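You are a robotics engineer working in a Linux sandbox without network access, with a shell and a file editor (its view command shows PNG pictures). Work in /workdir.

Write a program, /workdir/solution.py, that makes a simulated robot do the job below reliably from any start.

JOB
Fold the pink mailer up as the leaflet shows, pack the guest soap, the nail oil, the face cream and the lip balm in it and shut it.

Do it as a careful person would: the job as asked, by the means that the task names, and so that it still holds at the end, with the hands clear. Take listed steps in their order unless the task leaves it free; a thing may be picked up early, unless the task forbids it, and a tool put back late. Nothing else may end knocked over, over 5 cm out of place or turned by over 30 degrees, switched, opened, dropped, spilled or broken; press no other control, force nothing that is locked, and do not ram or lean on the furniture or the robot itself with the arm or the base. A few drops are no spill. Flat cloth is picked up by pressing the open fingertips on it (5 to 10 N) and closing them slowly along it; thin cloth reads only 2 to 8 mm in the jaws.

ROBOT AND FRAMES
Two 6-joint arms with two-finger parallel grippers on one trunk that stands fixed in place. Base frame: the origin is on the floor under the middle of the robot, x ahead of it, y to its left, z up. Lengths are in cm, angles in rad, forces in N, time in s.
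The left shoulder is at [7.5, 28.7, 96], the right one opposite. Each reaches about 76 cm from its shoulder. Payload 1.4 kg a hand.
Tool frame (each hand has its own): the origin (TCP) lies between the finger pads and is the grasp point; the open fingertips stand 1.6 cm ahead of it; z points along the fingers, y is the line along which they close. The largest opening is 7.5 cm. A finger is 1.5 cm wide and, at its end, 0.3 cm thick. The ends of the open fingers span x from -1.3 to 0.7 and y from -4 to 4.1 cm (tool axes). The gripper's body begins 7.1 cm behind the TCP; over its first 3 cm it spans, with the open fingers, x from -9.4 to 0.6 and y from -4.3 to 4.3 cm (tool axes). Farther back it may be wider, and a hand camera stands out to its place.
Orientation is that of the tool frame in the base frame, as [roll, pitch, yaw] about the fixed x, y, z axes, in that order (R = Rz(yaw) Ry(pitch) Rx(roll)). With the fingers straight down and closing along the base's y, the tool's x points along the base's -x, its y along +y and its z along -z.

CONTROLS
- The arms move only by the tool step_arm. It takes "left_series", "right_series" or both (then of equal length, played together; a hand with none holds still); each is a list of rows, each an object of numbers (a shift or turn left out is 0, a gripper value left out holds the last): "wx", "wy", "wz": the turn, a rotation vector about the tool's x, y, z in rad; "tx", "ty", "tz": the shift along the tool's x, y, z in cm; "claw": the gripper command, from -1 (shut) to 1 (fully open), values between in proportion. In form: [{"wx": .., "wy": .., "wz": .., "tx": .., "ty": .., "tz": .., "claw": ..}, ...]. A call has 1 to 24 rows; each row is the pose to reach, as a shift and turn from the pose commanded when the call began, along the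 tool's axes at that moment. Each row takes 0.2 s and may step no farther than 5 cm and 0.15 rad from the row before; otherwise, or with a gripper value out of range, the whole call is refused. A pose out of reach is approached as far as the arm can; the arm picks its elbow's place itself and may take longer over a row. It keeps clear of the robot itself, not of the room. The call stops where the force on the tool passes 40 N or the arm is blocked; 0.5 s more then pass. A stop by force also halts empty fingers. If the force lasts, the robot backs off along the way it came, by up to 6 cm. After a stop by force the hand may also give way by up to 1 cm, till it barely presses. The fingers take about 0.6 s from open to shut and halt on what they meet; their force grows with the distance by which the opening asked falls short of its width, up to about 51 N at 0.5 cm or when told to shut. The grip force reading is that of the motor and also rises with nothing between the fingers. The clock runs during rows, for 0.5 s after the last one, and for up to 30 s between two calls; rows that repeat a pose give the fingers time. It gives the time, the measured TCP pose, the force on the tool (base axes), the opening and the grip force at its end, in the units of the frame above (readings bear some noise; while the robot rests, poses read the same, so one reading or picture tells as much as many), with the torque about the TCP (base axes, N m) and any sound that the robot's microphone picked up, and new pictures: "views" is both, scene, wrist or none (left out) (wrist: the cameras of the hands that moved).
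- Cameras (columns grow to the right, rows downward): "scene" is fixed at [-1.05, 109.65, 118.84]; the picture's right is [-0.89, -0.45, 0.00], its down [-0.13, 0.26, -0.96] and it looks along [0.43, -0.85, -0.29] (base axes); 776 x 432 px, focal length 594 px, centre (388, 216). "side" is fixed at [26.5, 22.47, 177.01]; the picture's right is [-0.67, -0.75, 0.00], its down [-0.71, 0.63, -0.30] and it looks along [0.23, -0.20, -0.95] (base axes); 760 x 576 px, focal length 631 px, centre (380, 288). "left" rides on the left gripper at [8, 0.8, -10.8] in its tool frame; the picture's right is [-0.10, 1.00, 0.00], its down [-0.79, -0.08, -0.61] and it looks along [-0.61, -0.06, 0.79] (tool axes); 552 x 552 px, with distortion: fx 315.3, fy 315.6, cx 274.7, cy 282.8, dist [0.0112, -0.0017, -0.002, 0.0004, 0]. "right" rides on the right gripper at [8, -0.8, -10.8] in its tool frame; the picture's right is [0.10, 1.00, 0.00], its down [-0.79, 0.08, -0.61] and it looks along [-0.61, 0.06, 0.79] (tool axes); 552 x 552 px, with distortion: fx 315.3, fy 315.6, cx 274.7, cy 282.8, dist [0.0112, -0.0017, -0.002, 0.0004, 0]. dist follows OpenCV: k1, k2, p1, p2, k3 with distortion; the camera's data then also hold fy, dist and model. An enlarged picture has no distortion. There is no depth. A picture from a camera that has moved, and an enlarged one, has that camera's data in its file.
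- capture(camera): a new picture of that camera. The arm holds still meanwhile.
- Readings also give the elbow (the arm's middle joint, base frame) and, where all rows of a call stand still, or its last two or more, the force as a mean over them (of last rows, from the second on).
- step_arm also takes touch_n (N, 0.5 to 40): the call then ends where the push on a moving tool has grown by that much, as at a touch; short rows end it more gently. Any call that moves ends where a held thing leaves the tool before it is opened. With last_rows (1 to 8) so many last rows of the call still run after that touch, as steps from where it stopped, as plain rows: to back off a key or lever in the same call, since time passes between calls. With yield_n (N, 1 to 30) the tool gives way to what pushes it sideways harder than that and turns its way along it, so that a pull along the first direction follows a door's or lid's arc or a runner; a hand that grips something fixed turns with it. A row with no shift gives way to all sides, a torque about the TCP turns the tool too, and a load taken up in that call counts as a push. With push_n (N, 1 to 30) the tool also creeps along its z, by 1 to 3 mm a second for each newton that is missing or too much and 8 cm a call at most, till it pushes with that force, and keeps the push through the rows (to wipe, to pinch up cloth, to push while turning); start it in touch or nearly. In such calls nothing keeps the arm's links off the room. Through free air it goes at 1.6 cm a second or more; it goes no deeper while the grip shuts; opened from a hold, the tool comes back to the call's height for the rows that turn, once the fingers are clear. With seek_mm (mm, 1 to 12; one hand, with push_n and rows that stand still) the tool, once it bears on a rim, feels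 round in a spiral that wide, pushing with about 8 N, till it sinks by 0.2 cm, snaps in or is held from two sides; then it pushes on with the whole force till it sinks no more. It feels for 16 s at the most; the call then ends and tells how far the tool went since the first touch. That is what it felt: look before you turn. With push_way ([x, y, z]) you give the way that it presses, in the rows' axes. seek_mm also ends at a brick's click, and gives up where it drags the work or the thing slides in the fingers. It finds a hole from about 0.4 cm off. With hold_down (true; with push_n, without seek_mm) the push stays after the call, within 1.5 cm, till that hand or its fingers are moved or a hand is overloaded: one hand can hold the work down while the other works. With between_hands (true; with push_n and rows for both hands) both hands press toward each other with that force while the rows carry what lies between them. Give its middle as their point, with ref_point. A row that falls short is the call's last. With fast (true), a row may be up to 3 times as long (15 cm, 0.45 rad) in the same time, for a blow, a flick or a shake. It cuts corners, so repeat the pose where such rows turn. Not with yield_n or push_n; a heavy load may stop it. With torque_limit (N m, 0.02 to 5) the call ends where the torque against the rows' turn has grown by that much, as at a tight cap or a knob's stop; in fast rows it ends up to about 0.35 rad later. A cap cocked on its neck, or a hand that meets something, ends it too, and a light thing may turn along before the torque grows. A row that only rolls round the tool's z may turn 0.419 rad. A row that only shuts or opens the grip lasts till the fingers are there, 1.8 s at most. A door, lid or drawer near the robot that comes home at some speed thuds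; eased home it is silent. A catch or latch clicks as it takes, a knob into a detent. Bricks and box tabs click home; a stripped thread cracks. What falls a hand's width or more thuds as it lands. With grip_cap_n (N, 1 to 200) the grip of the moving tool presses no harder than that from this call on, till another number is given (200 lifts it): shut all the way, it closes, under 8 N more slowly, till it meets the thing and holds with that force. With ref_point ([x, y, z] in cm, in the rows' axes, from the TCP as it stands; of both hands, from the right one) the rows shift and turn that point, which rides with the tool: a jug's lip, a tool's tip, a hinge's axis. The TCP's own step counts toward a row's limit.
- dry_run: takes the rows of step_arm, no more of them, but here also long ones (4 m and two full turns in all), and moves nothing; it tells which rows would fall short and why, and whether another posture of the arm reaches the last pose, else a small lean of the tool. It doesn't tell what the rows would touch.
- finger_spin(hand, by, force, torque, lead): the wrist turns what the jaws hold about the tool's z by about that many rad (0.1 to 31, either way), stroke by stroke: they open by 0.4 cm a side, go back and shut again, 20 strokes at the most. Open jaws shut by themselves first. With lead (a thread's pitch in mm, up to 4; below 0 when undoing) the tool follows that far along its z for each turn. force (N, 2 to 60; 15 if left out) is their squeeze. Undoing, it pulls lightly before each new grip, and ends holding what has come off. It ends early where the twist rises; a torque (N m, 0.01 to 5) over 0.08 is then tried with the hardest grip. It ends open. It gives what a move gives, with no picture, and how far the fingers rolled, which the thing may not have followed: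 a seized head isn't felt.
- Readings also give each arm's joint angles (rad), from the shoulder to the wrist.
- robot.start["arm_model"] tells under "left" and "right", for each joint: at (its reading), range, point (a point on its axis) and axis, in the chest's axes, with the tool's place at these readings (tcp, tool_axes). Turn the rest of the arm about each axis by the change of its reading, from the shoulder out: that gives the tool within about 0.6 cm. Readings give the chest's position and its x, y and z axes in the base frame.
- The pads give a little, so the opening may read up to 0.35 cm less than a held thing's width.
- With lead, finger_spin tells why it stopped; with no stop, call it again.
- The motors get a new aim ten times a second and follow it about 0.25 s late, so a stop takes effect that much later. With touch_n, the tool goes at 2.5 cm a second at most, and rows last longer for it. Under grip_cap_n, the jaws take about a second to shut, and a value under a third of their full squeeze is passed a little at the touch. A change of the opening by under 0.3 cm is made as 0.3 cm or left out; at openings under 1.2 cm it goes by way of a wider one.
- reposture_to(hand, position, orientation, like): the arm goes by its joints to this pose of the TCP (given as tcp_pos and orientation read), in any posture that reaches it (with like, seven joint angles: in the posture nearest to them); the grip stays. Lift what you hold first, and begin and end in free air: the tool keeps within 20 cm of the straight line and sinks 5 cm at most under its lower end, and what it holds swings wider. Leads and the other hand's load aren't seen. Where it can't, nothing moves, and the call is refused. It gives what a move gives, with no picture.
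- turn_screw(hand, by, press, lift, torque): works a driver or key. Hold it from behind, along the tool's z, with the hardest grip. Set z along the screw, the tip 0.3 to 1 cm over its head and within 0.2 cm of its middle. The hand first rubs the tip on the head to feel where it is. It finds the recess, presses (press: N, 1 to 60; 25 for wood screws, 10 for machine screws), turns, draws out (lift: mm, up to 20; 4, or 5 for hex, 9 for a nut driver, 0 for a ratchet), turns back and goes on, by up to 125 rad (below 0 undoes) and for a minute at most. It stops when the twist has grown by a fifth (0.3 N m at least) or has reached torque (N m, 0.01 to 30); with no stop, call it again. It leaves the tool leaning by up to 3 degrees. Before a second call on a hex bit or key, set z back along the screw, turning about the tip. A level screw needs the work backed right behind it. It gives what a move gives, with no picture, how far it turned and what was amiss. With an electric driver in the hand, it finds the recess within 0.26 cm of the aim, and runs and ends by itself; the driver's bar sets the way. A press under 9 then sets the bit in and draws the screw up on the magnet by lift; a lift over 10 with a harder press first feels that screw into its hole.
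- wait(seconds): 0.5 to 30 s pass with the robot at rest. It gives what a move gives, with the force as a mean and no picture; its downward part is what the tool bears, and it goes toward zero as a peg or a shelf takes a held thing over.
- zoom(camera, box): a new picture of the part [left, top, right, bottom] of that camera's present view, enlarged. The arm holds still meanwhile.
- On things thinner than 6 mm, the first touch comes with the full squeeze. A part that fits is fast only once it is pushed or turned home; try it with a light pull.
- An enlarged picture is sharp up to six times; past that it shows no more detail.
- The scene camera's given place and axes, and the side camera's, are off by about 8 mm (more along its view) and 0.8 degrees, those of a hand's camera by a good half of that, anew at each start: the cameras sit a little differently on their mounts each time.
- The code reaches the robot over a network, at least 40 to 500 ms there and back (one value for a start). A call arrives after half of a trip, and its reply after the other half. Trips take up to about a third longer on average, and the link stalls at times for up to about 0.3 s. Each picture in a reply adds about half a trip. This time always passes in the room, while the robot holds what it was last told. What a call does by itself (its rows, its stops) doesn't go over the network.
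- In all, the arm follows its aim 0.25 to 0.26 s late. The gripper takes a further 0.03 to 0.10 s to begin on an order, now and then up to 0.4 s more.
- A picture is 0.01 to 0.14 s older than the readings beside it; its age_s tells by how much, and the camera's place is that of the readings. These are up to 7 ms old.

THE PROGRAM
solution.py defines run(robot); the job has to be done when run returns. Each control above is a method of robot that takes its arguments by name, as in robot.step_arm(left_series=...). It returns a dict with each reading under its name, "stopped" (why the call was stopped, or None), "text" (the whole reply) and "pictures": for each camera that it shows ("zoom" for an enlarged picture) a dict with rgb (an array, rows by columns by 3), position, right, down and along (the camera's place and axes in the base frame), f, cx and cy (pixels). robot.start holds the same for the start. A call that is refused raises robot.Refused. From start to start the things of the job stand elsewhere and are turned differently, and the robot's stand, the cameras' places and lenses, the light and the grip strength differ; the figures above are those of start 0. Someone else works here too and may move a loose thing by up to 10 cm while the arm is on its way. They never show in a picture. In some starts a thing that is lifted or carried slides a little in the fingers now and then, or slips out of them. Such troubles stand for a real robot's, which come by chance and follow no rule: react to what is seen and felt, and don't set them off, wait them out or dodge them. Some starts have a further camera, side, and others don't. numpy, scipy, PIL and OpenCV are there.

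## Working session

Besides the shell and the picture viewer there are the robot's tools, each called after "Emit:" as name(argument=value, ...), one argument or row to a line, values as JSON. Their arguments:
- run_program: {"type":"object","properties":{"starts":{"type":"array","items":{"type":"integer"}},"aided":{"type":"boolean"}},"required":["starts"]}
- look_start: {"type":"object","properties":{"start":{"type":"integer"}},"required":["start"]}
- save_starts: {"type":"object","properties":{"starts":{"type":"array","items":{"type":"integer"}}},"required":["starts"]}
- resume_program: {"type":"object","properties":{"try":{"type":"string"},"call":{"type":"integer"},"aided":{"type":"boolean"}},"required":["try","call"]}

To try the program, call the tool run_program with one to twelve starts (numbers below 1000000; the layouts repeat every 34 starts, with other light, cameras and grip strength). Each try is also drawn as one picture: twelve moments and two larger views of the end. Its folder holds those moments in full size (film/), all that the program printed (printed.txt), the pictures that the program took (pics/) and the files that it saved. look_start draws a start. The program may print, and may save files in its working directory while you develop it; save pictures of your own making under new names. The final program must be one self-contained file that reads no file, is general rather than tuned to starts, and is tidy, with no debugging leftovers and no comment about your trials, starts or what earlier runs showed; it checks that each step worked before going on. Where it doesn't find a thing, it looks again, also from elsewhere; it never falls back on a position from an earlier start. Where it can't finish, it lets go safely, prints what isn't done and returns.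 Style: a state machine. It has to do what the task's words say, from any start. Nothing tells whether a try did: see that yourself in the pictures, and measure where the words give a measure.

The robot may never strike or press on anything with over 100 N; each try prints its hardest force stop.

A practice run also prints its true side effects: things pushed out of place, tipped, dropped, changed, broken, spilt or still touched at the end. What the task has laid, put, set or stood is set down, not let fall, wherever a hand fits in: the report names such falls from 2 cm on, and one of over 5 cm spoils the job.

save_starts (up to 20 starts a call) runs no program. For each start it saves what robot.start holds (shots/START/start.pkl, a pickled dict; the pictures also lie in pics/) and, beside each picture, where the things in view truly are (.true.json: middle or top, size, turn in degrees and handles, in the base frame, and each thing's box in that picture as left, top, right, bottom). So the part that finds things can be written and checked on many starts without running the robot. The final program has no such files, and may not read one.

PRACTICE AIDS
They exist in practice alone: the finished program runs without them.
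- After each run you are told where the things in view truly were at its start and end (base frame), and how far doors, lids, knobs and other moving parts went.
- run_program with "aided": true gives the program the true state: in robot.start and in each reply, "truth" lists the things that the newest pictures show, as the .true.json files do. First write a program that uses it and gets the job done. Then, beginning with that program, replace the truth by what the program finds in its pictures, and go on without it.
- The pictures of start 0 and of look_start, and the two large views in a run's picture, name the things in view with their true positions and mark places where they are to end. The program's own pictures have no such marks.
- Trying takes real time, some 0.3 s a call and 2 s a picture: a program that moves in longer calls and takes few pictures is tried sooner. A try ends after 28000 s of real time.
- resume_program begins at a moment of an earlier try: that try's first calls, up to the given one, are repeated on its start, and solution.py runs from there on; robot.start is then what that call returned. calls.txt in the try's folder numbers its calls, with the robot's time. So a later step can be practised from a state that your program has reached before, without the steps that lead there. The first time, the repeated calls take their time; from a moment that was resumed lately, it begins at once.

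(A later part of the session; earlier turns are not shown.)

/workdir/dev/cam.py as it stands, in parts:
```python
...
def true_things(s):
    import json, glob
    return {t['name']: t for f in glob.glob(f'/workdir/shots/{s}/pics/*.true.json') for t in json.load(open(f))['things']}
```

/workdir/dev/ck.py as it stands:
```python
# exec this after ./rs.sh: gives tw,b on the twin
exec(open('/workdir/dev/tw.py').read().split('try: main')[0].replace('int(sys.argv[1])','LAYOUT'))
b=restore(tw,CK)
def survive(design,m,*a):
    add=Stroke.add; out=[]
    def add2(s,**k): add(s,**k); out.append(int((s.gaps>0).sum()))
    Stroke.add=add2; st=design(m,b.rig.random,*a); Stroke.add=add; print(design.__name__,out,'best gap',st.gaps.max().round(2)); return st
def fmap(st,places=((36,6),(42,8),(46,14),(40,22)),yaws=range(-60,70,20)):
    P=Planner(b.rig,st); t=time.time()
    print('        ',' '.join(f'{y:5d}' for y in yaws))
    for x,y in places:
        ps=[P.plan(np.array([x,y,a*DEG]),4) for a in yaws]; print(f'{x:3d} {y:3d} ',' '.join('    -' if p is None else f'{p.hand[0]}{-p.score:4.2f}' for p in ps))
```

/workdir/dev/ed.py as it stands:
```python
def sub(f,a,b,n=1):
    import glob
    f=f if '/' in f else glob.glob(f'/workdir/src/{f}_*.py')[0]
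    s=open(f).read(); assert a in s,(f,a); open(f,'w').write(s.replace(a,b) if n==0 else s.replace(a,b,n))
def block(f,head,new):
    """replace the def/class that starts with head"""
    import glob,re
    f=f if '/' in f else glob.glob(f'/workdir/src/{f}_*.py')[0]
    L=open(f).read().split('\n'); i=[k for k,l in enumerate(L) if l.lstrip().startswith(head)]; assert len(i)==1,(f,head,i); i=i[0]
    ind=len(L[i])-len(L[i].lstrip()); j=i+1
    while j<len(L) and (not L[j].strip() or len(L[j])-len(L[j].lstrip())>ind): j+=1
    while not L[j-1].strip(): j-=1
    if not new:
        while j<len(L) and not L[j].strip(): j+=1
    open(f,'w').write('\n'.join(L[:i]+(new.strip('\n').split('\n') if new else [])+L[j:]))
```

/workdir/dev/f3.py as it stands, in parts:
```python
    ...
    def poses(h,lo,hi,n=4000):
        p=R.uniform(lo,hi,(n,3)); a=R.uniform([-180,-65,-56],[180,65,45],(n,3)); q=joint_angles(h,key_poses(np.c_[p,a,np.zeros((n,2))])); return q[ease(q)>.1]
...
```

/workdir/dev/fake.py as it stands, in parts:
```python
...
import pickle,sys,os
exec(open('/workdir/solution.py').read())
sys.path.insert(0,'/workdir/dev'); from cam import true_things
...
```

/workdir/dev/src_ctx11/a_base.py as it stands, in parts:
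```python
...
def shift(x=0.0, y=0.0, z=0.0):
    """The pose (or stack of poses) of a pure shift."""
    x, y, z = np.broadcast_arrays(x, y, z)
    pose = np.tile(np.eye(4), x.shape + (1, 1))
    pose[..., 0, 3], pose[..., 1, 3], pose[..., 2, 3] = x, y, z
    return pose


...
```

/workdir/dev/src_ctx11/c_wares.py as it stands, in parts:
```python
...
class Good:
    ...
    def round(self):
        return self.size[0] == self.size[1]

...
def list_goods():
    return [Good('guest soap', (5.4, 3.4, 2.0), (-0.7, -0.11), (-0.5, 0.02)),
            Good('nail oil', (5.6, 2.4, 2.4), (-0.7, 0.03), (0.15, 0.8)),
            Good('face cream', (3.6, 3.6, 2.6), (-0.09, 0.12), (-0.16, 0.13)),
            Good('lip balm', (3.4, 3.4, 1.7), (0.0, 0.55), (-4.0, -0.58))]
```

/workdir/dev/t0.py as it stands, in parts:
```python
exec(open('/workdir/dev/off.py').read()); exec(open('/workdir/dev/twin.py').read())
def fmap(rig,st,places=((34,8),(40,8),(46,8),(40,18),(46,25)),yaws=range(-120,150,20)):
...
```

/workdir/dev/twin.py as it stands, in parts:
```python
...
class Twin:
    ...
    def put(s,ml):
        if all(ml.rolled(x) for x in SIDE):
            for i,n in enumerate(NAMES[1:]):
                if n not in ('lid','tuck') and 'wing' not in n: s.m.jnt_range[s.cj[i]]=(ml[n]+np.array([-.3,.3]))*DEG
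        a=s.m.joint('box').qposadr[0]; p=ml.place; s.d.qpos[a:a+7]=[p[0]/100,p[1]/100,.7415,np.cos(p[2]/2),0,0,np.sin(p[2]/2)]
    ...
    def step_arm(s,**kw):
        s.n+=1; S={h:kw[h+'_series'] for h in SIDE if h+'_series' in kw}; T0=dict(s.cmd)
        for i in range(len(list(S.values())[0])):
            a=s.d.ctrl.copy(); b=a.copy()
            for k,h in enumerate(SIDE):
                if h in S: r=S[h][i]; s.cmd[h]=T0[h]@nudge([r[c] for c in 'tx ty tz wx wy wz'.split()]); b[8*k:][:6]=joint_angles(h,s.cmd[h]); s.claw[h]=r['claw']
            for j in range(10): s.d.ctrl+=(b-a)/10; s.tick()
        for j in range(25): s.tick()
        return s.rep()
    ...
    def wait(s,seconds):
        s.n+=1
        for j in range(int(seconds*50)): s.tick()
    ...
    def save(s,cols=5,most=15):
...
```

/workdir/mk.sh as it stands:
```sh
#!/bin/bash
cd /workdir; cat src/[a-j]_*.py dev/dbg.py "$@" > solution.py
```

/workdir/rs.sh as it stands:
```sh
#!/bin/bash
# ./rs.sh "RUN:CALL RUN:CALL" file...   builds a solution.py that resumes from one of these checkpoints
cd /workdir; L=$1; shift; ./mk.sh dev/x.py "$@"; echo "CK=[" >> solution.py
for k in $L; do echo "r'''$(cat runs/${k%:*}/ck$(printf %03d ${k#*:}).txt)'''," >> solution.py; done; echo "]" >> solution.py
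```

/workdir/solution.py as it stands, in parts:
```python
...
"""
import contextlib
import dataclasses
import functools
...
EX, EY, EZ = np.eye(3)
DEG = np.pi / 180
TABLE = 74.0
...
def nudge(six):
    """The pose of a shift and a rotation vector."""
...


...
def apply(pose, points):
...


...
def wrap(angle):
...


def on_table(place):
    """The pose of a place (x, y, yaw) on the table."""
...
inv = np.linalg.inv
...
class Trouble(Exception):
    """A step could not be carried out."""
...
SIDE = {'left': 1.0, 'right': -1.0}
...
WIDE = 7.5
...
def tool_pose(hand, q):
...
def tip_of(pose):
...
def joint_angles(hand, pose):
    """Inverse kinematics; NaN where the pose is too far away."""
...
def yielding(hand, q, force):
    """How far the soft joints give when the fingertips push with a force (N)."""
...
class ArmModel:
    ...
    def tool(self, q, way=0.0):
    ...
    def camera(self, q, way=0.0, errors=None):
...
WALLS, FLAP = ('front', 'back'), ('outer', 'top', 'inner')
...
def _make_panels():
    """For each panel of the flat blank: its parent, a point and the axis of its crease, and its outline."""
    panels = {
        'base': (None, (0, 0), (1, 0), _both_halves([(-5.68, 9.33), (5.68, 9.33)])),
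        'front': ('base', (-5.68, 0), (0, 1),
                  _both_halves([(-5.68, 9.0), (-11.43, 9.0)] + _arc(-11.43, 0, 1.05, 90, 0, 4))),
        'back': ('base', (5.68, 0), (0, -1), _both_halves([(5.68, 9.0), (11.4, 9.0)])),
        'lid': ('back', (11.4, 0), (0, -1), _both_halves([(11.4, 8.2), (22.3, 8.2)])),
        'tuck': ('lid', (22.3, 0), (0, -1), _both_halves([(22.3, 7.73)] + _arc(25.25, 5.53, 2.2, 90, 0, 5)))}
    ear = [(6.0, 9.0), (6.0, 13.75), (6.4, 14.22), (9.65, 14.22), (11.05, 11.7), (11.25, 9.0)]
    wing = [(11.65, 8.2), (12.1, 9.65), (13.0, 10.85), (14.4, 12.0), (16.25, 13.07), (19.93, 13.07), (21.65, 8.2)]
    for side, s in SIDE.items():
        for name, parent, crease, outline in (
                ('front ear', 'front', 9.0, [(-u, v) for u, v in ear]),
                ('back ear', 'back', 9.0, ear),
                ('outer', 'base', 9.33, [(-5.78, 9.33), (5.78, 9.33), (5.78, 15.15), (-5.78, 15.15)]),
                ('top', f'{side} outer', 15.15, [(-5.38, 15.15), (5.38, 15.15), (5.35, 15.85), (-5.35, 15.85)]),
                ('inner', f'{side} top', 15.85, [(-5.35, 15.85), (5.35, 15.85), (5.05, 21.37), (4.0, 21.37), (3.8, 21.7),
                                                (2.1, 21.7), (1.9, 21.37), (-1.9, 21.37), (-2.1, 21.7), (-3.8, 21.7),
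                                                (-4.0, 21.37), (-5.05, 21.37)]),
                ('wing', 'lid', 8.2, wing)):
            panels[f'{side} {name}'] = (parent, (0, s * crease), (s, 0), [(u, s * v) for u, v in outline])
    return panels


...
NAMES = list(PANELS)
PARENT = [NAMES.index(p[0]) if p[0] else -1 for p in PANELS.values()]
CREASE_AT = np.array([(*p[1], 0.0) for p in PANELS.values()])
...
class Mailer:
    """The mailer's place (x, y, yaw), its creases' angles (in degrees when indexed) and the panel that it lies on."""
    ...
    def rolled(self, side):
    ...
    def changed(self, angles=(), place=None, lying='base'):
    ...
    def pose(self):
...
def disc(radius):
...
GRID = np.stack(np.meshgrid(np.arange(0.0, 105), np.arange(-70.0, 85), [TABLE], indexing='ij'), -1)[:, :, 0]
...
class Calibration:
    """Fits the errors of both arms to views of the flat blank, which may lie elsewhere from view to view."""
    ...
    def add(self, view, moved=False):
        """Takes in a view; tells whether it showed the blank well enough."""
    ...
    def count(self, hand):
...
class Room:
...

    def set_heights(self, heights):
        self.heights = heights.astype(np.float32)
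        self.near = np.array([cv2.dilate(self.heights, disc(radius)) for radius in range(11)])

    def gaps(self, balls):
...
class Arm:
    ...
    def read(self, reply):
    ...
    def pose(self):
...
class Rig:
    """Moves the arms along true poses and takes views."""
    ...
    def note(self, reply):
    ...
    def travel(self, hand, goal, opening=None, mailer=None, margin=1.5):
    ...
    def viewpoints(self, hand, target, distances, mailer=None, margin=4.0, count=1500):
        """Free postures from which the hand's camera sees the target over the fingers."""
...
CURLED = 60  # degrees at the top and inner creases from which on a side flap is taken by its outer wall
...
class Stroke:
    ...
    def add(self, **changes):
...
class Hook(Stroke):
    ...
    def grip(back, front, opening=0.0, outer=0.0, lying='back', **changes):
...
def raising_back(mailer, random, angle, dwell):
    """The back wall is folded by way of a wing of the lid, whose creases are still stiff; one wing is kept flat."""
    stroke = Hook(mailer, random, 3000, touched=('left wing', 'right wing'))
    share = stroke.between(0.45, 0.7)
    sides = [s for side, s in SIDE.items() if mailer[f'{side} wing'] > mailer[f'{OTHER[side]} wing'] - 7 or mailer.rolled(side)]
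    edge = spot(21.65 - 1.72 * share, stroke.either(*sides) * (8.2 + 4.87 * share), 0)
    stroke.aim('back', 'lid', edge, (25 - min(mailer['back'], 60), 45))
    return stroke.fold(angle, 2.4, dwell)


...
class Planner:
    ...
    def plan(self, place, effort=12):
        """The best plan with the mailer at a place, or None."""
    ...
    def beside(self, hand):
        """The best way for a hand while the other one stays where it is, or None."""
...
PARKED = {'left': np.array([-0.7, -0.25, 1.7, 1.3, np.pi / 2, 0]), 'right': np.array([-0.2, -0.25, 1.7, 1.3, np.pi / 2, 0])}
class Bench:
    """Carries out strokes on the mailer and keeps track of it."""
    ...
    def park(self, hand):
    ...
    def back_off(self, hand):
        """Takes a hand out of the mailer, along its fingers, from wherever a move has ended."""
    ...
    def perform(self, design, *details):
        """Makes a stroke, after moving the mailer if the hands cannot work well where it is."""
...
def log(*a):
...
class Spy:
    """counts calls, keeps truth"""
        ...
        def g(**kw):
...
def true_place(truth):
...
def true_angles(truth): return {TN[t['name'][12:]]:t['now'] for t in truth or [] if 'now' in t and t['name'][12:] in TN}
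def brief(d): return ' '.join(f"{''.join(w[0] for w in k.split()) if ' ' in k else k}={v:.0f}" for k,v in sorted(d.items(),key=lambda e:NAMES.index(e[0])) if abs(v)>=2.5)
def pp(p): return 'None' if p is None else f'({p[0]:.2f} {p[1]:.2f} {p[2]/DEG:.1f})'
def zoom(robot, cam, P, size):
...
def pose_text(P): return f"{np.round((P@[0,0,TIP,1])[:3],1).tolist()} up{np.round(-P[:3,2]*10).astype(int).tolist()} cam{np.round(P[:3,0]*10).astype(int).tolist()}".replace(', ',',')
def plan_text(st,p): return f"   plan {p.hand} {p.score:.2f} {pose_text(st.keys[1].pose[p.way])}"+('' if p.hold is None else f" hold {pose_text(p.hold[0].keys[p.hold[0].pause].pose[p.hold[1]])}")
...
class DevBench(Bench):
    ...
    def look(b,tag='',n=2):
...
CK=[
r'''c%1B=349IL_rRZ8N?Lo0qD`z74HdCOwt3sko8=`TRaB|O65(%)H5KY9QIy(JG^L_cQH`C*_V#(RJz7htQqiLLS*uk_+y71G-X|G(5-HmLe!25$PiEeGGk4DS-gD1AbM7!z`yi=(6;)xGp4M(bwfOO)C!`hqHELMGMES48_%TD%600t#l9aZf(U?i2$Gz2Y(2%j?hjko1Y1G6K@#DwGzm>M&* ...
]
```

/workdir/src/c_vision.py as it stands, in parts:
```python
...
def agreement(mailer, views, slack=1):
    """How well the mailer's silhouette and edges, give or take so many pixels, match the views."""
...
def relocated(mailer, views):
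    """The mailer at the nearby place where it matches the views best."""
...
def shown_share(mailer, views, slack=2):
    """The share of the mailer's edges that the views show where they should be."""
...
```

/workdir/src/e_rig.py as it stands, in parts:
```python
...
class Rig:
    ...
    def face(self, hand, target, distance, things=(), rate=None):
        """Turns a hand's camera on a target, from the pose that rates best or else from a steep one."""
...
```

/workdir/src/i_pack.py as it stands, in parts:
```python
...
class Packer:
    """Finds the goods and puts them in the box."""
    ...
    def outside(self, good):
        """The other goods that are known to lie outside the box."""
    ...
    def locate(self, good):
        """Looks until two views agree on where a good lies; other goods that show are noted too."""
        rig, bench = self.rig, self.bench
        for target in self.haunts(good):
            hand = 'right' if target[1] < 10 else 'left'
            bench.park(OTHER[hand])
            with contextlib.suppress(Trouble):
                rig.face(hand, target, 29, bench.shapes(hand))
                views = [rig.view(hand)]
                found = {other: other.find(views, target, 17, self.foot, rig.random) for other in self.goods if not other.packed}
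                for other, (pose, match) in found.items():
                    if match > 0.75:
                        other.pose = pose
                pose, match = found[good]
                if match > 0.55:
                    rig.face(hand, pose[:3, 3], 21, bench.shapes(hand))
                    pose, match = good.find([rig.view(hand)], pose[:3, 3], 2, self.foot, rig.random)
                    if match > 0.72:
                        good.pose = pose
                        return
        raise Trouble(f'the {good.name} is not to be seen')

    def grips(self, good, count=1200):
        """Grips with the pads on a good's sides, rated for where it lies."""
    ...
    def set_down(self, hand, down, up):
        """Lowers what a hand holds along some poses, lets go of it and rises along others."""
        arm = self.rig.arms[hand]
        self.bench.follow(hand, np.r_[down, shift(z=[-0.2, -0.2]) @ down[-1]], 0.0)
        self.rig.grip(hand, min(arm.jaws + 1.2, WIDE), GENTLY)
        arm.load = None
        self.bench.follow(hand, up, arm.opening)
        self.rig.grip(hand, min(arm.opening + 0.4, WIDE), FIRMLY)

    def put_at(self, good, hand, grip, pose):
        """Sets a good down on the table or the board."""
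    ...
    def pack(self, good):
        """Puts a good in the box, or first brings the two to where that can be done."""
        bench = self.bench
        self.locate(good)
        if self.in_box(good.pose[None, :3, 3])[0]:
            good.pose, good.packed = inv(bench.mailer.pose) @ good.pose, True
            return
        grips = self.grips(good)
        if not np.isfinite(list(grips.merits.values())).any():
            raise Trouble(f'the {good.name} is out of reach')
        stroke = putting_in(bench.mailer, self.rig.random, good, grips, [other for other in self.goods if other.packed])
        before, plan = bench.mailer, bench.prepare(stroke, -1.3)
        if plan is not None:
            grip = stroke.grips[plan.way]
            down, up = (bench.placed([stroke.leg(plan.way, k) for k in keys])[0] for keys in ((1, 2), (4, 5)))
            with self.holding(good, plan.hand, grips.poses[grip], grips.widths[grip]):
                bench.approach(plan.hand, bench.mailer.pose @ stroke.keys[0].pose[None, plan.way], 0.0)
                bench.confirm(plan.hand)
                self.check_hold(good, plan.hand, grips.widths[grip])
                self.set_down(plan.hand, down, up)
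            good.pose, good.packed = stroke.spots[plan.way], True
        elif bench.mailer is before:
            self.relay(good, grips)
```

```bash
cd /workdir && python - <<'E'
exec(open('dev/ed.py').read())
sub('a',"import contextlib\n","import collections\nimport contextlib\n")
sub('d','''    def set_heights(self, heights):
        self.heights = heights.astype(np.float32)
        self.near = np.array([cv2.dilate(self.heights, disc(radius)) for radius in range(11)])
''','''    def set_heights(self, heights, goods=()):
        self.heights = heights
        heights = np.max([heights] + [np.where(good.beside(GRID) < 0.5, 3.0, -5) for good in goods], 0)
        self.near = np.array([cv2.dilate(heights.astype(np.float32), disc(radius)) for radius in range(11)])
''')
sub('i','''                        good.pose = pose
                        return
''','''                        good.pose = pose
                        return rig.room.set_heights(rig.room.heights, [good, *self.outside(good)])
''')
sub('i','''lets go of it and rises along others."""''','''lets go of it and rises along others; tells whether it was still there."""''')
sub('i','''        self.rig.grip(hand, min(arm.jaws + 1.2, WIDE), GENTLY)
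        arm.load = None
''','''        width, arm.load = arm.jaws, None
        self.rig.grip(hand, min(width + 1.2, WIDE), GENTLY)
''')
sub('i','''WIDE), FIRMLY)
''','''WIDE), FIRMLY)
        return width > 1
''')
sub('i','''                self.set_down(plan.hand, down, up)
            good.pose, good.packed = stroke.spots[plan.way], True
''','''                good.packed = self.set_down(plan.hand, down, up)
            good.pose = stroke.spots[plan.way] if good.packed else bench.mailer.pose @ stroke.spots[plan.way]
            self.rig.room.set_heights(self.rig.room.heights, self.outside(good))
''')
E
cat > src/j_job.py <<'E'


# ---------------------------------------------------------------- the job

SURVEYED = np.array([(45, 15, TABLE), (55, -15, TABLE), (66, 18, TABLE), (48, 52, TABLE), (30, 22, TABLE)])


class Survey:
    """Finds the flat blank, calibrates both arms on it and maps the table."""

    def __init__(self, rig):
        self.rig = rig
        self.calibration = Calibration({hand: arm.model for hand, arm in rig.arms.items()})
        self.views = [rig.view('right')]

    def take_view(self, hand):
        self.views.append(self.rig.view(hand))
        return self.calibration.add(self.views[-1])

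    def circle_blank(self, hand, wanted):
        """Views the blank from postures that differ as much as they can."""
        arm = self.rig.arms[hand]
        middle = apply(on_table(self.calibration.places[-1]), 5 * EX[None])[0]
        postures, used = self.rig.viewpoints(hand, middle, 27, wanted=200), [arm.aim]
        while self.calibration.count(hand) < wanted:
            if len(used) > 3 * wanted:
                raise Trouble(f'the {hand} camera does not show the blank well')
            used.append(postures[cdist(postures, used, w=[1, 1, 1, 1, 1, 0.36]).min(1).argmax()])
            self.rig.travel(hand, used[-1], WIDE, margin=3)
            self.take_view(hand)

    def carry_out(self):
        """Returns the mailer."""
        rig = self.rig
        rig.travel('right', PARKED['right'])
        self.take_view('left')
        for target in SURVEYED:
            rig.face('left', target, 48)
            self.take_view('left')
        if not self.calibration.views:
            raise Trouble('the flat mailer is not to be seen')
        self.circle_blank('left', self.calibration.count('left') + 7)
        rig.travel('left', PARKED['left'])
        self.circle_blank('right', 8)
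        rig.face('right', np.array([45, -22, TABLE]), 48)
        self.take_view('right')
        for view in self.views:
            view.pose = rig.arms[view.hand].model.camera(view.q, view.way)
        mailer = Mailer(self.calibration.places[-1])
        rig.room.survey(self.views, mailer)
        return mailer


class Job:
    """The state machine. Each state returns the next one if its work is seen to be done, and else does a piece of it."""

    def __init__(self, robot):
        self.rig = Rig(robot)
        self.bench = self.packer = None
        self.folds, self.presses, self.clicks = (collections.Counter() for _ in range(3))

    @property
    def mailer(self):
        return self.bench.mailer

    def folded(self, name, angle, design, *details):
        """Tells whether a crease rests at an angle, and else folds it once more; each fold makes a little less do."""
        if self.mailer[name] >= angle - 3 * min(self.folds[name], 4):
            return True
        self.bench.perform(design, *details)
        self.folds[name] += 1
        return False

    def work_side(self, design, side):
        """Makes a stroke on a side and listens for its two tabs."""
        before = self.rig.clicks
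        try:
            self.bench.perform(design, side)
        finally:
            self.clicks[side] += self.rig.clicks - before
        self.presses[side] = self.presses[side] + 1 if design is pressing_ridge else 0

    def survey(self):
        self.bench = Bench(self.rig, Survey(self.rig).carry_out())
        self.packer = Packer(self.bench)
        return self.break_creases

    def break_creases(self):
        if self.mailer['front'] > 22:
            return self.raise_front
        return self.bench.perform(turning_page)

    def raise_front(self):
        return self.folded('front', 78, raising_front, 143, 20) and self.raise_back

    def raise_back(self):
        return self.folded('back', 74, raising_back, 143, 20) and self.fold_ears

    def fold_ears(self):
        return all(self.folded(name, 79, folding_ear, name, 143, 10) for name in NAMES if 'ear' in name) and self.bend_sides

    def bend_sides(self):
        return all(self.folded(f'{side} outer', 20, tilting, side, 60) for side in SIDE) and self.roll_sides

    def roll_sides(self):
        mailer = self.mailer
        sides = sorted(SIDE, key=lambda side: (self.clicks[side] + self.presses[side], -mailer[f'{side} wing']))
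        open_sides = [side for side in sides if not mailer.rolled(side)]
        for side in sides:
            if side not in open_sides and self.presses[side] < (1 if open_sides or self.rig.clicks >= 4 else 3):
                return self.work_side(pressing_ridge, side)
        for side in open_sides:
            top, inner = mailer[f'{side} top'], mailer[f'{side} inner']
            if top + inner >= CURLED and top < 55 and not self.presses[side]:
                return self.work_side(pressing_ridge, side)
        if len(open_sides) == 2:
            self.presses.clear()
            return self.work_side(rolling_sides, open_sides[0])
        if open_sides:
            return self.work_side(rolling_side, open_sides[0])
        self.bench.fixed = LATCHED
        self.bench.mailer = self.bench.seen = mailer.changed(LATCHED)
        return self.pack_goods

    def pack_goods(self):
        left = [good for good in self.packer.goods if not good.packed]
        return self.packer.pack(left[0]) if left else self.fold_tuck

    def fold_tuck(self):
        return self.folded('tuck', 46, folding_tuck, 100, 8) and self.fold_wings

    def fold_wings(self):
        return all(self.folded(f'{side} wing', 84, folding_wing, side, 155, 8) for side in SIDE) and self.shut_lid

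    def shut_lid(self):
        return self.clear_hands if self.mailer['lid'] > 84 else self.bench.perform(shutting)

    def clear_hands(self):
        for hand in SIDE:
            self.bench.park(hand)
        return self.finished

    def finished(self):
        print('The mailer is folded, packed and shut.')

    def give_up(self, state, trouble):
        if self.bench is not None:
            with contextlib.suppress(Trouble):
                self.bench.back_off()
                self.clear_hands()
        undone = ['the mailer is not folded up'] * (self.bench is None or not self.bench.fixed)
        undone += [f'the {good.name} is not packed' for good in (self.packer.goods if self.packer else list_goods()) if not good.packed]
        undone += ['the hands are not parked' if state == self.clear_hands else 'the mailer is not shut']
        print(f'Stopped at {state.__name__} ({trouble}): {"; ".join(undone)}.')

    def run(self):
        state, visits, trouble = self.survey, 0, None
        while state != self.finished:
            if visits == PATIENCE:
                return self.give_up(state, trouble or 'it does not come right')
            try:
                if trouble and self.bench is not None:
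                    self.bench.back_off()
                    self.bench.look()
                following, trouble = state(), None
            except (Trouble, self.rig.robot.Refused) as error:
                following, trouble = None, error
            state, visits = (following, 0) if following else (state, visits + 1)
        return self.finished()


def run(robot):
    Job(robot).run()
E
python - <<'E'
exec(open('/workdir/dev/ed.py').read())
sub('j',"SURVEYED = ","PATIENCE = 18  # how often a state may be entered\nSURVEYED = ")
sub('b',"PARENT = [","LATCHED = {name: {'top': 93, 'inner': 86}.get(name.split()[-1], 89.7) for name in NAMES if name.split()[-1] in (*WALLS, *FLAP, 'ear')}\nPARENT = [")
E
cat > dev/x.py <<'E'

import traceback, time, base64, zlib, io
WATCH=0; STOP=None
def fixed_truth(rig,at,size=60):
    r=rig.robot; return sum((zoom(r,c,at,size).get('truth') or [] for c in ['scene']),[])
def tip_force(a):
    M=np.array([yielding(a.hand,a.q,e) for e in np.eye(3)]).T; w=1/np.array([.3,.6,.5,.4,.4,.4])
    return np.linalg.lstsq(np.r_[M*w[:,None],.0005*np.eye(3)],np.r_[(a.aim-a.q)*w,0,0,0],rcond=None)[0]
_OWN=('Job','Rig','Arm','ArmModel','WhiteBalance','Room','Bench','Packer','Good','Mailer')
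def _flat(o,memo):
    if type(o).__name__ in _OWN:
        if id(o) in memo: return ('@ref',id(o))
        memo[id(o)]=1; return ('@obj',id(o),type(o).__name__,{k:_flat(v.astype(np.float16) if k in('depth','heights') else v,memo) for k,v in o.__dict__.items() if k not in('robot','reply','near','random')})
    if type(o) is dict: return {k:_flat(v,memo) for k,v in o.items()}
    if type(o) is list: return [_flat(v,memo) for v in o]
    return o
def _unflat(o,memo):
    if type(o) is tuple and len(o) and isinstance(o[0],str) and o[0]=='@ref': return memo[o[1]]
    if type(o) is tuple and len(o) and isinstance(o[0],str) and o[0]=='@obj':
        c=globals()[o[2]]; x=memo[o[1]]=c.__new__(c); x.__dict__.update(_unflat(o[3],memo)); return x
    if type(o) is dict: return {k:_unflat(v,memo) for k,v in o.items()}
    if type(o) is list: return [_unflat(v,memo) for v in o]
    return o
def checkpoint(job):
    r=job.rig.robot
    if not Spy.twin: open(f'ck{r.n:03d}.txt','w').write(base64.b85encode(zlib.compress(pickle.dumps(dict(job=_flat(job,{}),n=r.n,state=DEV['state'],off=DEV['off'])))).decode())
def restore(robot,txts):
    ds=[pickle.loads(zlib.decompress(base64.b85decode(t))) for t in txts[:1 if Spy.twin else 99]]; js=[_unflat(d['job'],{}) for d in ds]
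    d,job=min(zip(ds,js),key=lambda e:sum(np.abs(a.q-np.delete(robot.start[h+'_joint angles'],2)).sum() for h,a in e[1].rig.arms.items()))
    rig=job.rig; rig.robot=Spy(robot); rig.robot.n=d['n']; rig.random=np.random.default_rng(1); rig.reply=robot.start; rig.room.depth=rig.room.depth.astype(float); rig.room.set_heights(rig.room.heights.astype(float))
    for a in rig.arms.values(): a.read(robot.start)
    DEV.update(job=job,state=d['state'],off=d['off']); return job
DEV=dict(job=None,state='survey',off=np.eye(4),truths=[],p0=None)
def wrap_method(cls,name):
    def deco(f):
        old=getattr(cls,name); g=lambda s,*a,**k: f(old,s,*a,**k); g.__name__=name; setattr(cls,name,g)
    return deco
def own_place(T):
    p=true_place(T)
    if p is None: return None
    P=DEV['off']@on_table(p); return np.array([*P[:2,3],np.arctan2(P[1,0],P[0,0])])
def dplace(a,b): return None if b is None else np.r_[a[:2]-b[:2],wrap(a[2]-b[2])]
@wrap_method(Rig,'view')
def _(old,s,*a):
    v=old(s,*a); DEV['truths'].append(s.robot.truth or []); DEV['views']=DEV.get('views',[])[-1:]+[v]; return v
@wrap_method(Bench,'look')
def _(old,b):
    exp,seen,loose=b.mailer,b.seen,list(b.loose); DEV['truths']=[]; t=time.process_time(); r=b.rig.robot
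    try: old(b)
    finally:
        T=sum(DEV['truths'][-2:],[]); A=true_angles(T); m=b.mailer
        if not Spy.twin: pickle.dump(dict(exp=exp.__dict__,seen=seen.__dict__,found=m.__dict__,loose=loose,fixed=b.fixed,A=A,p=own_place(T)),open(f'look{r.n:03d}.pkl','wb'))
        log(f'  LOOK {r.n} {r.t:.0f}s n{len(DEV["truths"])} sh{shown_share(m,DEV["views"]):.2f} cpu{time.process_time()-t:.0f}',pp(m.place),m.lying[:4]*(m.lying!='base'),brief({k:m[k] for k in NAMES if k not in b.fixed}),'\n       err',pp(dplace(m.place,own_place(T))),brief({k:m[k]-A[k] for k in A}))
    checkpoint(DEV['job'])
@wrap_method(Bench,'confirm')
def _(old,b,hand):
    m=b.mailer
    try: old(b,hand)
    finally:
        v=DEV['views'][-1:]; f=relocated(m,v); log(f'     confirm {b.rig.robot.n} {hand[0]}',pp(dplace(f.place,m.place)),f'agree {agreement(m,v,4):.0f}>{agreement(f,v,4):.0f} sh{shown_share(f,v):.2f}','true',pp(dplace(m.place,own_place(DEV['truths'][-1]))))
@wrap_method(Bench,'make')
def _(old,b,st,p): log(plan_text(st,p),'call',b.rig.robot.n); old(b,st,p)
@wrap_method(Bench,'perform')
def _(old,b,design,*a): log('--',design.__name__,*a); old(b,design,*a)
for _n in ('carry','drag'):
    @wrap_method(Bench,_n)
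    def _(old,b,goals):
        log('   ',old.__name__,'to',pp(goals[0]),'call',b.rig.robot.n); r=old(b,goals); log('       ->',r and pp(b.mailer.place)); return r
@wrap_method(Bench,'follow')
def _(old,b,hand,poses,openings,forces=np.zeros((1,3))):
    old(b,hand,poses,openings,forces); r=b.rig.robot; a=b.rig.arms[hand]; tip=tip_of(poses[-1]); R=b.mailer.pose[:3,:3]; extra=''
    if WATCH and DEV['state'] in WATCH: T=zoom(r,'scene',(tip+b.mailer.pose[:3,3]+[0,0,4])/2 if DEV['state']!='pack_goods' else tip,44).get('truth'); extra=pp(own_place(T))+' '+brief({k:v for k,v in true_angles(T).items() if k not in b.fixed})
    log('      .',r.n,hand[0],'err',np.round((tip_of(a.pose)-tip)@R,1),'F',np.round(tip_force(a)@R,1),'jaw',round(a.jaws,2),extra)
def good_text(g,T):
    t=[t for t in T if t['name']==g.name]
    if g.pose is None: return f'{g.name} ?'
    s=f'{g.name} {np.round(g.pose[:3,3],1)} yaw {np.arctan2(g.pose[1,0],g.pose[0,0])/DEG:.0f}'
    return s+(f" | true {np.round((DEV['off']@[*t[-1]['centre'],1])[:3],1)} yaw {t[-1]['yaw']} tilt {t[-1]['tilt']}" if t else '')
@wrap_method(Good,'find')
def _(old,g,*a):
    p,m=old(g,*a); DEV.setdefault('finds',[]).append(f'{g.name.split()[1]} {m:.2f}'); return p,m
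@wrap_method(Packer,'locate')
def _(old,p,g):
    DEV['truths']=[]; DEV['finds']=[]
    try: old(p,g)
    finally: log('  LOCATE',p.rig.robot.n,good_text(g,sum(DEV['truths'],[])),DEV['finds'][:30])
@wrap_method(Packer,'take')
def _(old,p,g,hand,grip,w):
    DEV['truths']=[]; DEV['finds']=[]
    try: old(p,g,hand,grip,w)
    finally: log('  TAKE',p.rig.robot.n,hand,pose_text(g.pose@grip),good_text(g,sum(DEV['truths'],[])),DEV['finds'],'jaws',p.rig.arms[hand].jaws,'F',p.rig.reply[hand+'_finger_force'])
@wrap_method(Packer,'relay')
def _(old,p,g,grips): log('  RELAY'); old(p,g,grips)
@wrap_method(Packer,'pack')
def _(old,p,g):
    log('-- pack',g.name); old(p,g); checkpoint(DEV['job'])
    if g.packed: log('  PACKED',p.rig.robot.n,good_text(g,[]))
@wrap_method(Survey,'carry_out')
def _(old,s):
    m=old(s); p=[true_place(T) for T in DEV['truths']]; p=[x for x in p if x is not None]
    if p: DEV['off']=m.pose@inv(on_table(p[-1]))
    log('SURVEY',s.rig.robot.n,'true',p and pp(p[0]),p and pp(p[-1]),'est',pp(m.place),'misfit',round(s.calibration.misfit),'views',len(s.calibration.views),'/',len(s.views),'spots',s.calibration.spots[-1],'edge',round(-s.rig.room.depth[0,70],1),'board',s.rig.room.board); return m
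class Stop(Exception): pass
for _n in 'survey break_creases raise_front raise_back fold_ears bend_sides roll_sides pack_goods fold_tuck fold_wings shut_lid clear_hands'.split():
    @wrap_method(Job,_n)
    def _(old,job):
        if old.__name__=='survey' and job.bench is not None: return getattr(job,DEV['state'])
        if old.__name__==STOP: raise Stop
        DEV['state']=old.__name__
        try: r=old(job)
        except (Trouble,job.rig.robot.Refused) as t: log('TROUBLE',job.rig.robot.n,t); raise
        if old.__name__=='survey': DEV['state']='break_creases'; checkpoint(job)
        return r
def before(job): pass
def main(robot):
    job=DEV['job']=restore(robot,CK) if 'CK' in globals() else Job(Spy(robot)); before(job)
    try: job.run()
    except Stop: print('stopped at',STOP)
    log('END',job.rig.robot.n,job.rig.robot.t,'clicks',job.rig.clicks,'cpu',round(time.process_time()),{h:np.round(np.median(a.lags,0)/DEG,2) for h,a in job.rig.arms.items()})
def run(robot):
    try: main(robot)
    except Exception: log(traceback.format_exc()); print(traceback.format_exc()[-300:])
E
cat > /tmp/conv.py <<'E'
# convert the old checkpoint 049_start18:58 to the new format
exec(open('/workdir/solution.py').read()); import os
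d=pickle.loads(zlib.decompress(base64.b85decode(open('/workdir/runs/049_start18/ck058.txt').read())))
class R: start=pickle.load(open('/workdir/shots/18/start.pkl','rb')); Refused=Exception
job=Job(Spy(R)); rig=job.rig
for h,x in d['arms'].items():
    a=rig.arms[h]; m,bal=a.model,a.balance; a.__dict__.update(x); m.__dict__.update(x['model']); bal.__dict__.update(x['balance']); a.model,a.balance=m,bal; a.adrift=True
rig.room.__dict__.update(d['room']); rig.room.heights=np.where(rig.room.depth<0,-5,rig.room.heights); rig.room.board=np.array([36,-13,74.])
job.bench=Bench(rig,Mailer(d['mailer']['place'],d['mailer']['angles']).changed(LATCHED)); job.bench.fixed=LATCHED; job.packer=Packer(job.bench); rig.clicks=4
DEV.update(state='pack_goods',off=d['off']); rig.robot.n=498; os.chdir('/workdir/runs/049_start18'); checkpoint(job); print(job.mailer.place,job.mailer.angles/DEG)
E
./mk.sh dev/x.py && python /tmp/conv.py
cat > dev/tw.py <<'E'
# run the current solution.py (a resume program) on the twin: python dev/tw.py LAYOUT
exec(compile(open('/workdir/solution.py').read(),'/workdir/solution.py','exec')); import sys,os,glob; exec(open('/workdir/dev/twin.py').read()); log.echo=True; os.chdir('/tmp')
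tw=Twin(int(sys.argv[1])); _r=restore; Spy.twin=1
def restore(robot,txt):
    job=_r(robot,txt); DEV['off']=np.eye(4); b=job.bench
    for k,(h,a) in enumerate(b.rig.arms.items()):
        q=joint_angles(h,a.model.tool(a.aim)) if b.holder!=h else PARKED[h]; a.model.errors[:]=0; tw.d.qpos[tw.qa[h]:][:6]=tw.d.ctrl[8*k:][:6]=a.q=a.aim=a.told=q; tw.cmd[h]=tool_pose(h,q)
    b.holder=None; tw.put(b.mailer); b.rig.note(tw.wait(.5)); return job
try: main(tw)
finally: tw.film and tw.save(4,20)
E
sed -i 's/^b=restore(tw,CK)/job=DEV["job"]=restore(tw,CK); b=job.bench/' dev/ck.py
python - <<'E'
exec(open('/workdir/dev/ed.py').read())
sub('/workdir/dev/twin.py',"nudge([r[c] for c in","nudge([r.get(c,0) for c in")
E
echo "WATCH=('pack_goods',); STOP='fold_tuck'" > dev/p1.py; ./rs.sh 049_start18:498 dev/p1.py && timeout 550 python dev/tw.py 18 2>&1 | cut -c1-220 | tail -70
```

```text
[48.62 10.12 -0.22] [ 0.   89.7  89.7   0.16 -0.61 89.7  89.7  89.7  93.   86.   12.2  89.7  89.7  89.7  93.   86.    0.  ]
      . 687 r err [-0.1 -0.1 -0.1] F [-0.   0.   0.2] jaw 5.38 (48.62 10.12 -12.3) lw=11
  TAKE 687 right [49.7,-10.7,74.8] up[-3,-4,9] cam[-5,-7,-5] guest soap [ 49.6 -10.9  74. ] yaw 147 ['soap 0.98'] jaws 5.377867168885817 F 0
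      . 690 r err [ 0.  -0.2  0.2] F [ 0.2  0.6 -1.2] jaw 5.38 (48.62 10.12 -12.3) lw=11
      . 693 r err [ 0.2 -0.2  0.1] F [-0.1  0.3 -0.6] jaw 6.58 (48.62 10.12 -12.3) lw=11
-- pack guest soap
  LOCATE 698 guest soap [ 51.8 -20.   74. ] yaw 177 ['soap 0.99', 'oil 0.59', 'cream 0.48', 'balm 0.00', 'soap 0.99']
  RELAY
      . 702 r err [ 0.1 -0.1  0. ] F [-0.   0.3 -0.4] jaw 7.5 (48.62 10.12 -12.3) lw=11
      . 705 r err [ 0.  -0.2 -0.1] F [-0.   0.3 -0.1] jaw 5.38 (48.62 10.12 -12.3) lw=11
  TAKE 705 right [51.9,-19.5,74.8] up[0,-6,8] cam[0,-8,-6] guest soap [ 51.8 -20.   74. ] yaw 177 ['soap 0.99'] jaws 5.378168423405108 F 0
      . 708 r err [-0.3  0.2  0.2] F [0.4 0.1 0. ] jaw 5.38 (48.62 10.12 -12.3) lw=11
      . 711 r err [-0.1  0.2  0.1] F [ 0.  -0.4  0.6] jaw 6.58 (48.62 10.12 -12.3) lw=11
-- pack guest soap
  LOCATE 716 guest soap [ 51.6 -11.2  74. ] yaw 173 ['soap 0.99', 'oil 1.00', 'cream 0.48', 'balm 0.00', 'soap 0.99']
  RELAY
      . 720 r err [ 0.1 -0.1  0.1] F [-0.   0.2 -0.3] jaw 7.5 (48.62 10.12 -12.3) lw=11
      . 723 r err [-0.  -0.1 -0.1] F [-0.   0.1  0.1] jaw 5.38 (48.62 10.12 -12.3) lw=11
  TAKE 723 right [51.6,-10.7,74.9] up[-1,-7,7] cam[-1,-7,-7] guest soap [ 51.5 -11.2  74. ] yaw 173 ['soap 0.99'] jaws 5.384360570387241 F 0
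      . 727 r err [-0.  -0.1  0.2] F [ 0.3  0.1 -0.5] jaw 5.38 (48.62 10.12 -12.3) lw=11
      . 730 r err [ 0.1 -0.   0.1] F [-0.1  0.  -0.1] jaw 6.58 (48.62 10.12 -12.3) lw=11
-- pack guest soap
  LOCATE 735 guest soap [ 51.5 -20.3  74. ] yaw 17 ['soap 0.93', 'oil 0.71', 'cream 0.47', 'balm 0.00', 'soap 0.97']
  RELAY
      . 739 r err [-0.   0.   0.1] F [ 0.  -0.  -0.2] jaw 7.5 (48.62 10.12 -12.3) lw=11
      . 742 r err [-0.  -0.  -0.1] F [-0.   0.   0.1] jaw 5.38 (48.62 10.12 -12.3) lw=11
  TAKE 742 right [51.7,-20.6,74.8] up[-2,5,9] cam[-2,8,-5] guest soap [ 51.6 -20.3  74. ] yaw 17 ['soap 0.89'] jaws 5.37753115985969 F 0
      . 746 r err [-0.1  0.   0.3] F [ 0.3  0.3 -0.6] jaw 5.38 (48.62 10.12 -12.3) lw=11
      . 749 r err [-0.   0.1  0.1] F [ 0.  -0.1 -0. ] jaw 6.58 (48.62 10.12 -12.3) lw=11
-- pack guest soap
  LOCATE 754 guest soap [ 51.6 -10.3  74. ] yaw 4 ['soap 0.95', 'oil 1.00', 'cream 0.58', 'balm 0.00', 'soap 0.90']
  RELAY
      . 759 r err [-0.   0.1  0.1] F [ 0.  -0.2  0.1] jaw 7.5 (48.62 10.12 -12.3) lw=11
      . 762 r err [-0.1  0.1 -0.1] F [ 0.1 -0.2  0.2] jaw 5.39 (48.62 10.12 -12.3) lw=11
  TAKE 762 right [51.5,-9.7,74.8] up[0,-6,8] cam[-1,8,6] guest soap [ 51.6 -10.3  74. ] yaw 4 ['soap 0.99'] jaws 5.385727565067332 F 0
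      . 765 r err [ 0.1 -0.4  0.3] F [ 0.2  1.3 -0.8] jaw 5.39 (48.62 10.12 -12.3) lw=11
      . 768 r err [ 0.2 -0.3 -0. ] F [-0.1  0.9 -0.4] jaw 6.59 (48.62 10.12 -12.3) lw=11
-- pack guest soap
  LOCATE 773 guest soap [ 51.9 -18.8  74. ] yaw 4 ['soap 0.99', 'oil 1.00', 'cream 0.86', 'balm 0.00', 'soap 0.99']
  RELAY
      . 777 r err [ 0.1 -0.1  0.1] F [ 0.   0.1 -0.2] jaw 7.5 (48.62 10.12 -12.3) lw=11
      . 780 r err [-0.  -0.1 -0.1] F [-0.1  0.1  0.3] jaw 3.38 (48.62 10.12 -12.3) lw=11
  TAKE 780 right [52.2,-18.8,74.7] up[-5,0,9] cam[-9,0,-5] guest soap [ 51.9 -18.8  74. ] yaw 3 ['soap 0.88'] jaws 3.377803496986477 F 0
      . 783 r err [-0.  -0.1  0.3] F [ 0.2  0.4 -0.9] jaw 3.38 (48.62 10.12 -12.3) lw=11
      . 786 r err [ 0.1 -0.   0. ] F [-0.   0.1 -0.2] jaw 4.58 (48.62 10.12 -12.3) lw=11
-- pack guest soap
  LOCATE 791 guest soap [ 51.6 -11.4  74. ] yaw 97 ['soap 0.94', 'oil 1.00', 'cream 0.58', 'balm 0.00', 'soap 0.99']
  RELAY
      . 795 r err [ 0.1 -0.1  0.1] F [-0.   0.2 -0.3] jaw 7.5 (48.62 10.12 -12.3) lw=11
      . 798 r err [ 0.  -0.1 -0.1] F [-0.   0.1 -0.2] jaw 3.39 (48.62 10.12 -12.3) lw=11
  TAKE 798 right [51.5,-10.8,74.9] up[1,-8,6] cam[1,-6,-8] guest soap [ 51.6 -11.4  74. ] yaw 97 ['soap 0.98'] jaws 3.385798380242385 F 0
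      . 801 r err [ 0.1 -0.4  0.3] F [ 0.1  1.1 -1. ] jaw 3.38 (48.62 10.12 -12.3) lw=11
      . 804 r err [ 0.1 -0.3 -0. ] F [-0.2  0.8 -0.5] jaw 4.58 (48.62 10.12 -12.3) lw=11
-- pack guest soap
  LOCATE 809 guest soap [ 51.6 -22.7  74. ] yaw 92 ['soap 0.99', 'oil 0.87', 'cream 0.48', 'balm 0.00', 'soap 0.99']
  RELAY
      . 814 r err [-0.   0.1  0.1] F [ 0.1 -0.2  0.1] jaw 7.5 (48.62 10.12 -12.3) lw=11
      . 817 r err [-0.1  0.1 -0.1] F [ 0.  -0.3  0.2] jaw 3.39 (48.62 10.12 -12.3) lw=11
  TAKE 817 right [51.6,-22.1,74.7] up[0,-5,9] cam[0,9,5] guest soap [ 51.6 -22.7  74. ] yaw 92 ['soap 0.99'] jaws 3.3866393335141853 F 0
      . 820 r err [-0.2  0.2  0.3] F [ 0.4 -0.3  0. ] jaw 3.39 (48.62 10.12 -12.3) lw=11
      . 823 r err [-0.1  0.3  0.1] F [ 0.2 -0.6  0.3] jaw 4.59 (48.62 10.12 -12.3) lw=11
-- pack guest soap
  LOCATE 828 guest soap [ 50.6 -10.6  74. ] yaw 100 ['soap 0.99', 'oil 0.94', 'cream 1.00', 'balm 0.00', 'soap 0.99']
  RELAY
      . 833 r err [ 0.1 -0.1  0.1] F [-0.1  0.1 -0.3] jaw 7.5 (48.62 10.12 -12.3) lw=11
      . 836 r err [ 0.  -0.1 -0.1] F [-0.1  0.1  0.1] jaw 3.38 (48.62 10.12 -12.3) lw=11
  TAKE 836 right [50.5,-10.3,74.8] up[1,-5,8] cam[1,-8,-6] guest soap [ 50.6 -10.6  74. ] yaw 100 ['soap 0.99'] jaws 3.3781636485186866 F 0
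      . 840 r err [-0.1 -0.1  0.3] F [ 0.7  0.2 -1. ] jaw 3.38 (48.62 10.12 -12.3) lw=11
      . 843 r err [ 0.1 -0.1  0. ] F [-0.1  0.1 -0. ] jaw 4.58 (48.62 10.12 -12.3) lw=11
Stopped at pack_goods (it does not come right): the guest soap is not packed; the nail oil is not packed; the face cream is not packed; the lip balm is not packed; the mailer is not shut.
END 845 520.6000000015132 clicks 4 cpu 132 {'left': array([0.24, 0.66, 0.45, 0.5 , 0.46, 0.37]), 'right': array([0.13, 0.72, 0.48, 0.54, 0.46, 0.34])}
```

```bash
cd /workdir && cat > /tmp/a.py <<'E'
LAYOUT=18; exec(open('/workdir/dev/ck.py').read())
P=job.packer; T=true_things(18)
for g in P.goods: t=T[g.name]; g.pose=shift(z=.6)@on_table([*t['centre'][:2],t['yaw']*DEG])
for g in P.goods:
    G=P.grips(g); pit=np.arcsin(-G.poses[:,2,0]*-1)/DEG
    print(g.name,{h:(np.isfinite(m).sum(),np.round(m.max(),2)) for h,m in G.merits.items()})
    st=survive(putting_in,b.mailer,g,G,[]); ok=st.gaps>0
    pose=st.keys[2].pose; head=np.arctan2(pose[:,1,1],pose[:,0,1])/DEG-90
    for name,r in (('back',st.spots[:,0,3]>0),('front',st.spots[:,0,3]<0)):
        for thr in (0,.6,1.2):
            k=r&(st.gaps>thr)
            if k.any(): print('  ',name,thr,k.sum(),'pitch',np.percentile(pit[st.grips[k]],[0,10,50,90,100]).round(),'head',np.percentile(np.abs(wrap(head[k]*DEG))/DEG,[0,10,50,90,100]).round(),'v',np.percentile(np.abs(st.spots[k,1,3]),[0,50,100]))
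    fmap(st,((38,8),(48,10)))
E
timeout 500 python /tmp/a.py
```

```text
guest soap {'left': (np.int64(423), np.float64(-0.0)), 'right': (np.int64(470), np.float64(-0.0))}
putting_in [968, 764, 121, 0, 0, 0] best gap -0.0
           -60   -40   -20     0    20    40    60
 38   8      -     -     -     -     -     -     -
 48  10      -     -     -     -     -     -     -
nail oil {'left': (np.int64(82), np.float64(-0.0)), 'right': (np.int64(696), np.float64(-0.0))}
putting_in [2270, 1732, 511, 186, 186, 186] best gap 0.72
   front 0 186 pitch [-40. -35. -18.   2.  23.] head [ 73.  83.  91.  98. 104.] v [3.52 3.73 3.99]
   front 0.6 9 pitch [-30. -30. -24. -16. -16.] head [ 93.  93.  95.  96. 100.] v [3.63 3.77 3.86]
           -60   -40   -20     0    20    40    60
 38   8  r0.56 r0.56 r0.63 r1.63     - l2.11 l2.11
 48  10  r0.56 r0.56 r1.07     -     - l2.45 l2.11
face cream {'left': (np.int64(328), np.float64(-0.0)), 'right': (np.int64(522), np.float64(-0.0))}
putting_in [6357, 5276, 842, 219, 219, 219] best gap 0.97
   back 0 14 pitch [-56. -55. -46. -11. -11.] head [  3.   4.  25. 178. 178.] v [2.58 3.46 4.13]
   front 0 205 pitch [-42. -33. -25. -18. -15.] head [  0.   2.  11. 162. 180.] v [2.5  3.2  4.47]
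   front 0.6 34 pitch [-29. -28. -25. -22. -21.] head [ 0.  1.  4.  8. 10.] v [2.5  2.96 3.73]
           -60   -40   -20     0    20    40    60
 38   8  l0.50 l0.50 l0.50 l0.50 l0.50 l0.50 l0.50
 48  10  l0.50 l0.50 l0.50 l0.50 l0.50 l0.50 l0.52
lip balm {'left': (np.int64(186), np.float64(-0.0)), 'right': (np.int64(586), np.float64(-0.0))}
putting_in [9948, 7719, 1429, 347, 347, 347] best gap 1.09
   back 0 39 pitch [-56. -55. -49. -12. -10.] head [  0.   3.  14. 178. 179.] v [2.46 3.28 5.07]
   back 0.6 4 pitch [-54. -54. -53. -50. -49.] head [ 4.  4.  4.  8. 10.] v [2.47 2.74 3.58]
   front 0 308 pitch [-42. -34. -24. -17.  23.] head [  0.   3.  15. 169. 180.] v [2.4  3.26 4.9 ]
   front 0.6 37 pitch [-30. -28. -25. -21. -20.] head [ 0.  1.  5.  9. 10.] v [2.45 3.04 3.67]
           -60   -40   -20     0    20    40    60
 38   8  l0.17 l0.17 l0.17 l0.17 l0.17 l0.47 l0.47
 48  10  l0.17 l0.17 l0.17 l0.17 l0.17 l0.20 r0.19
```

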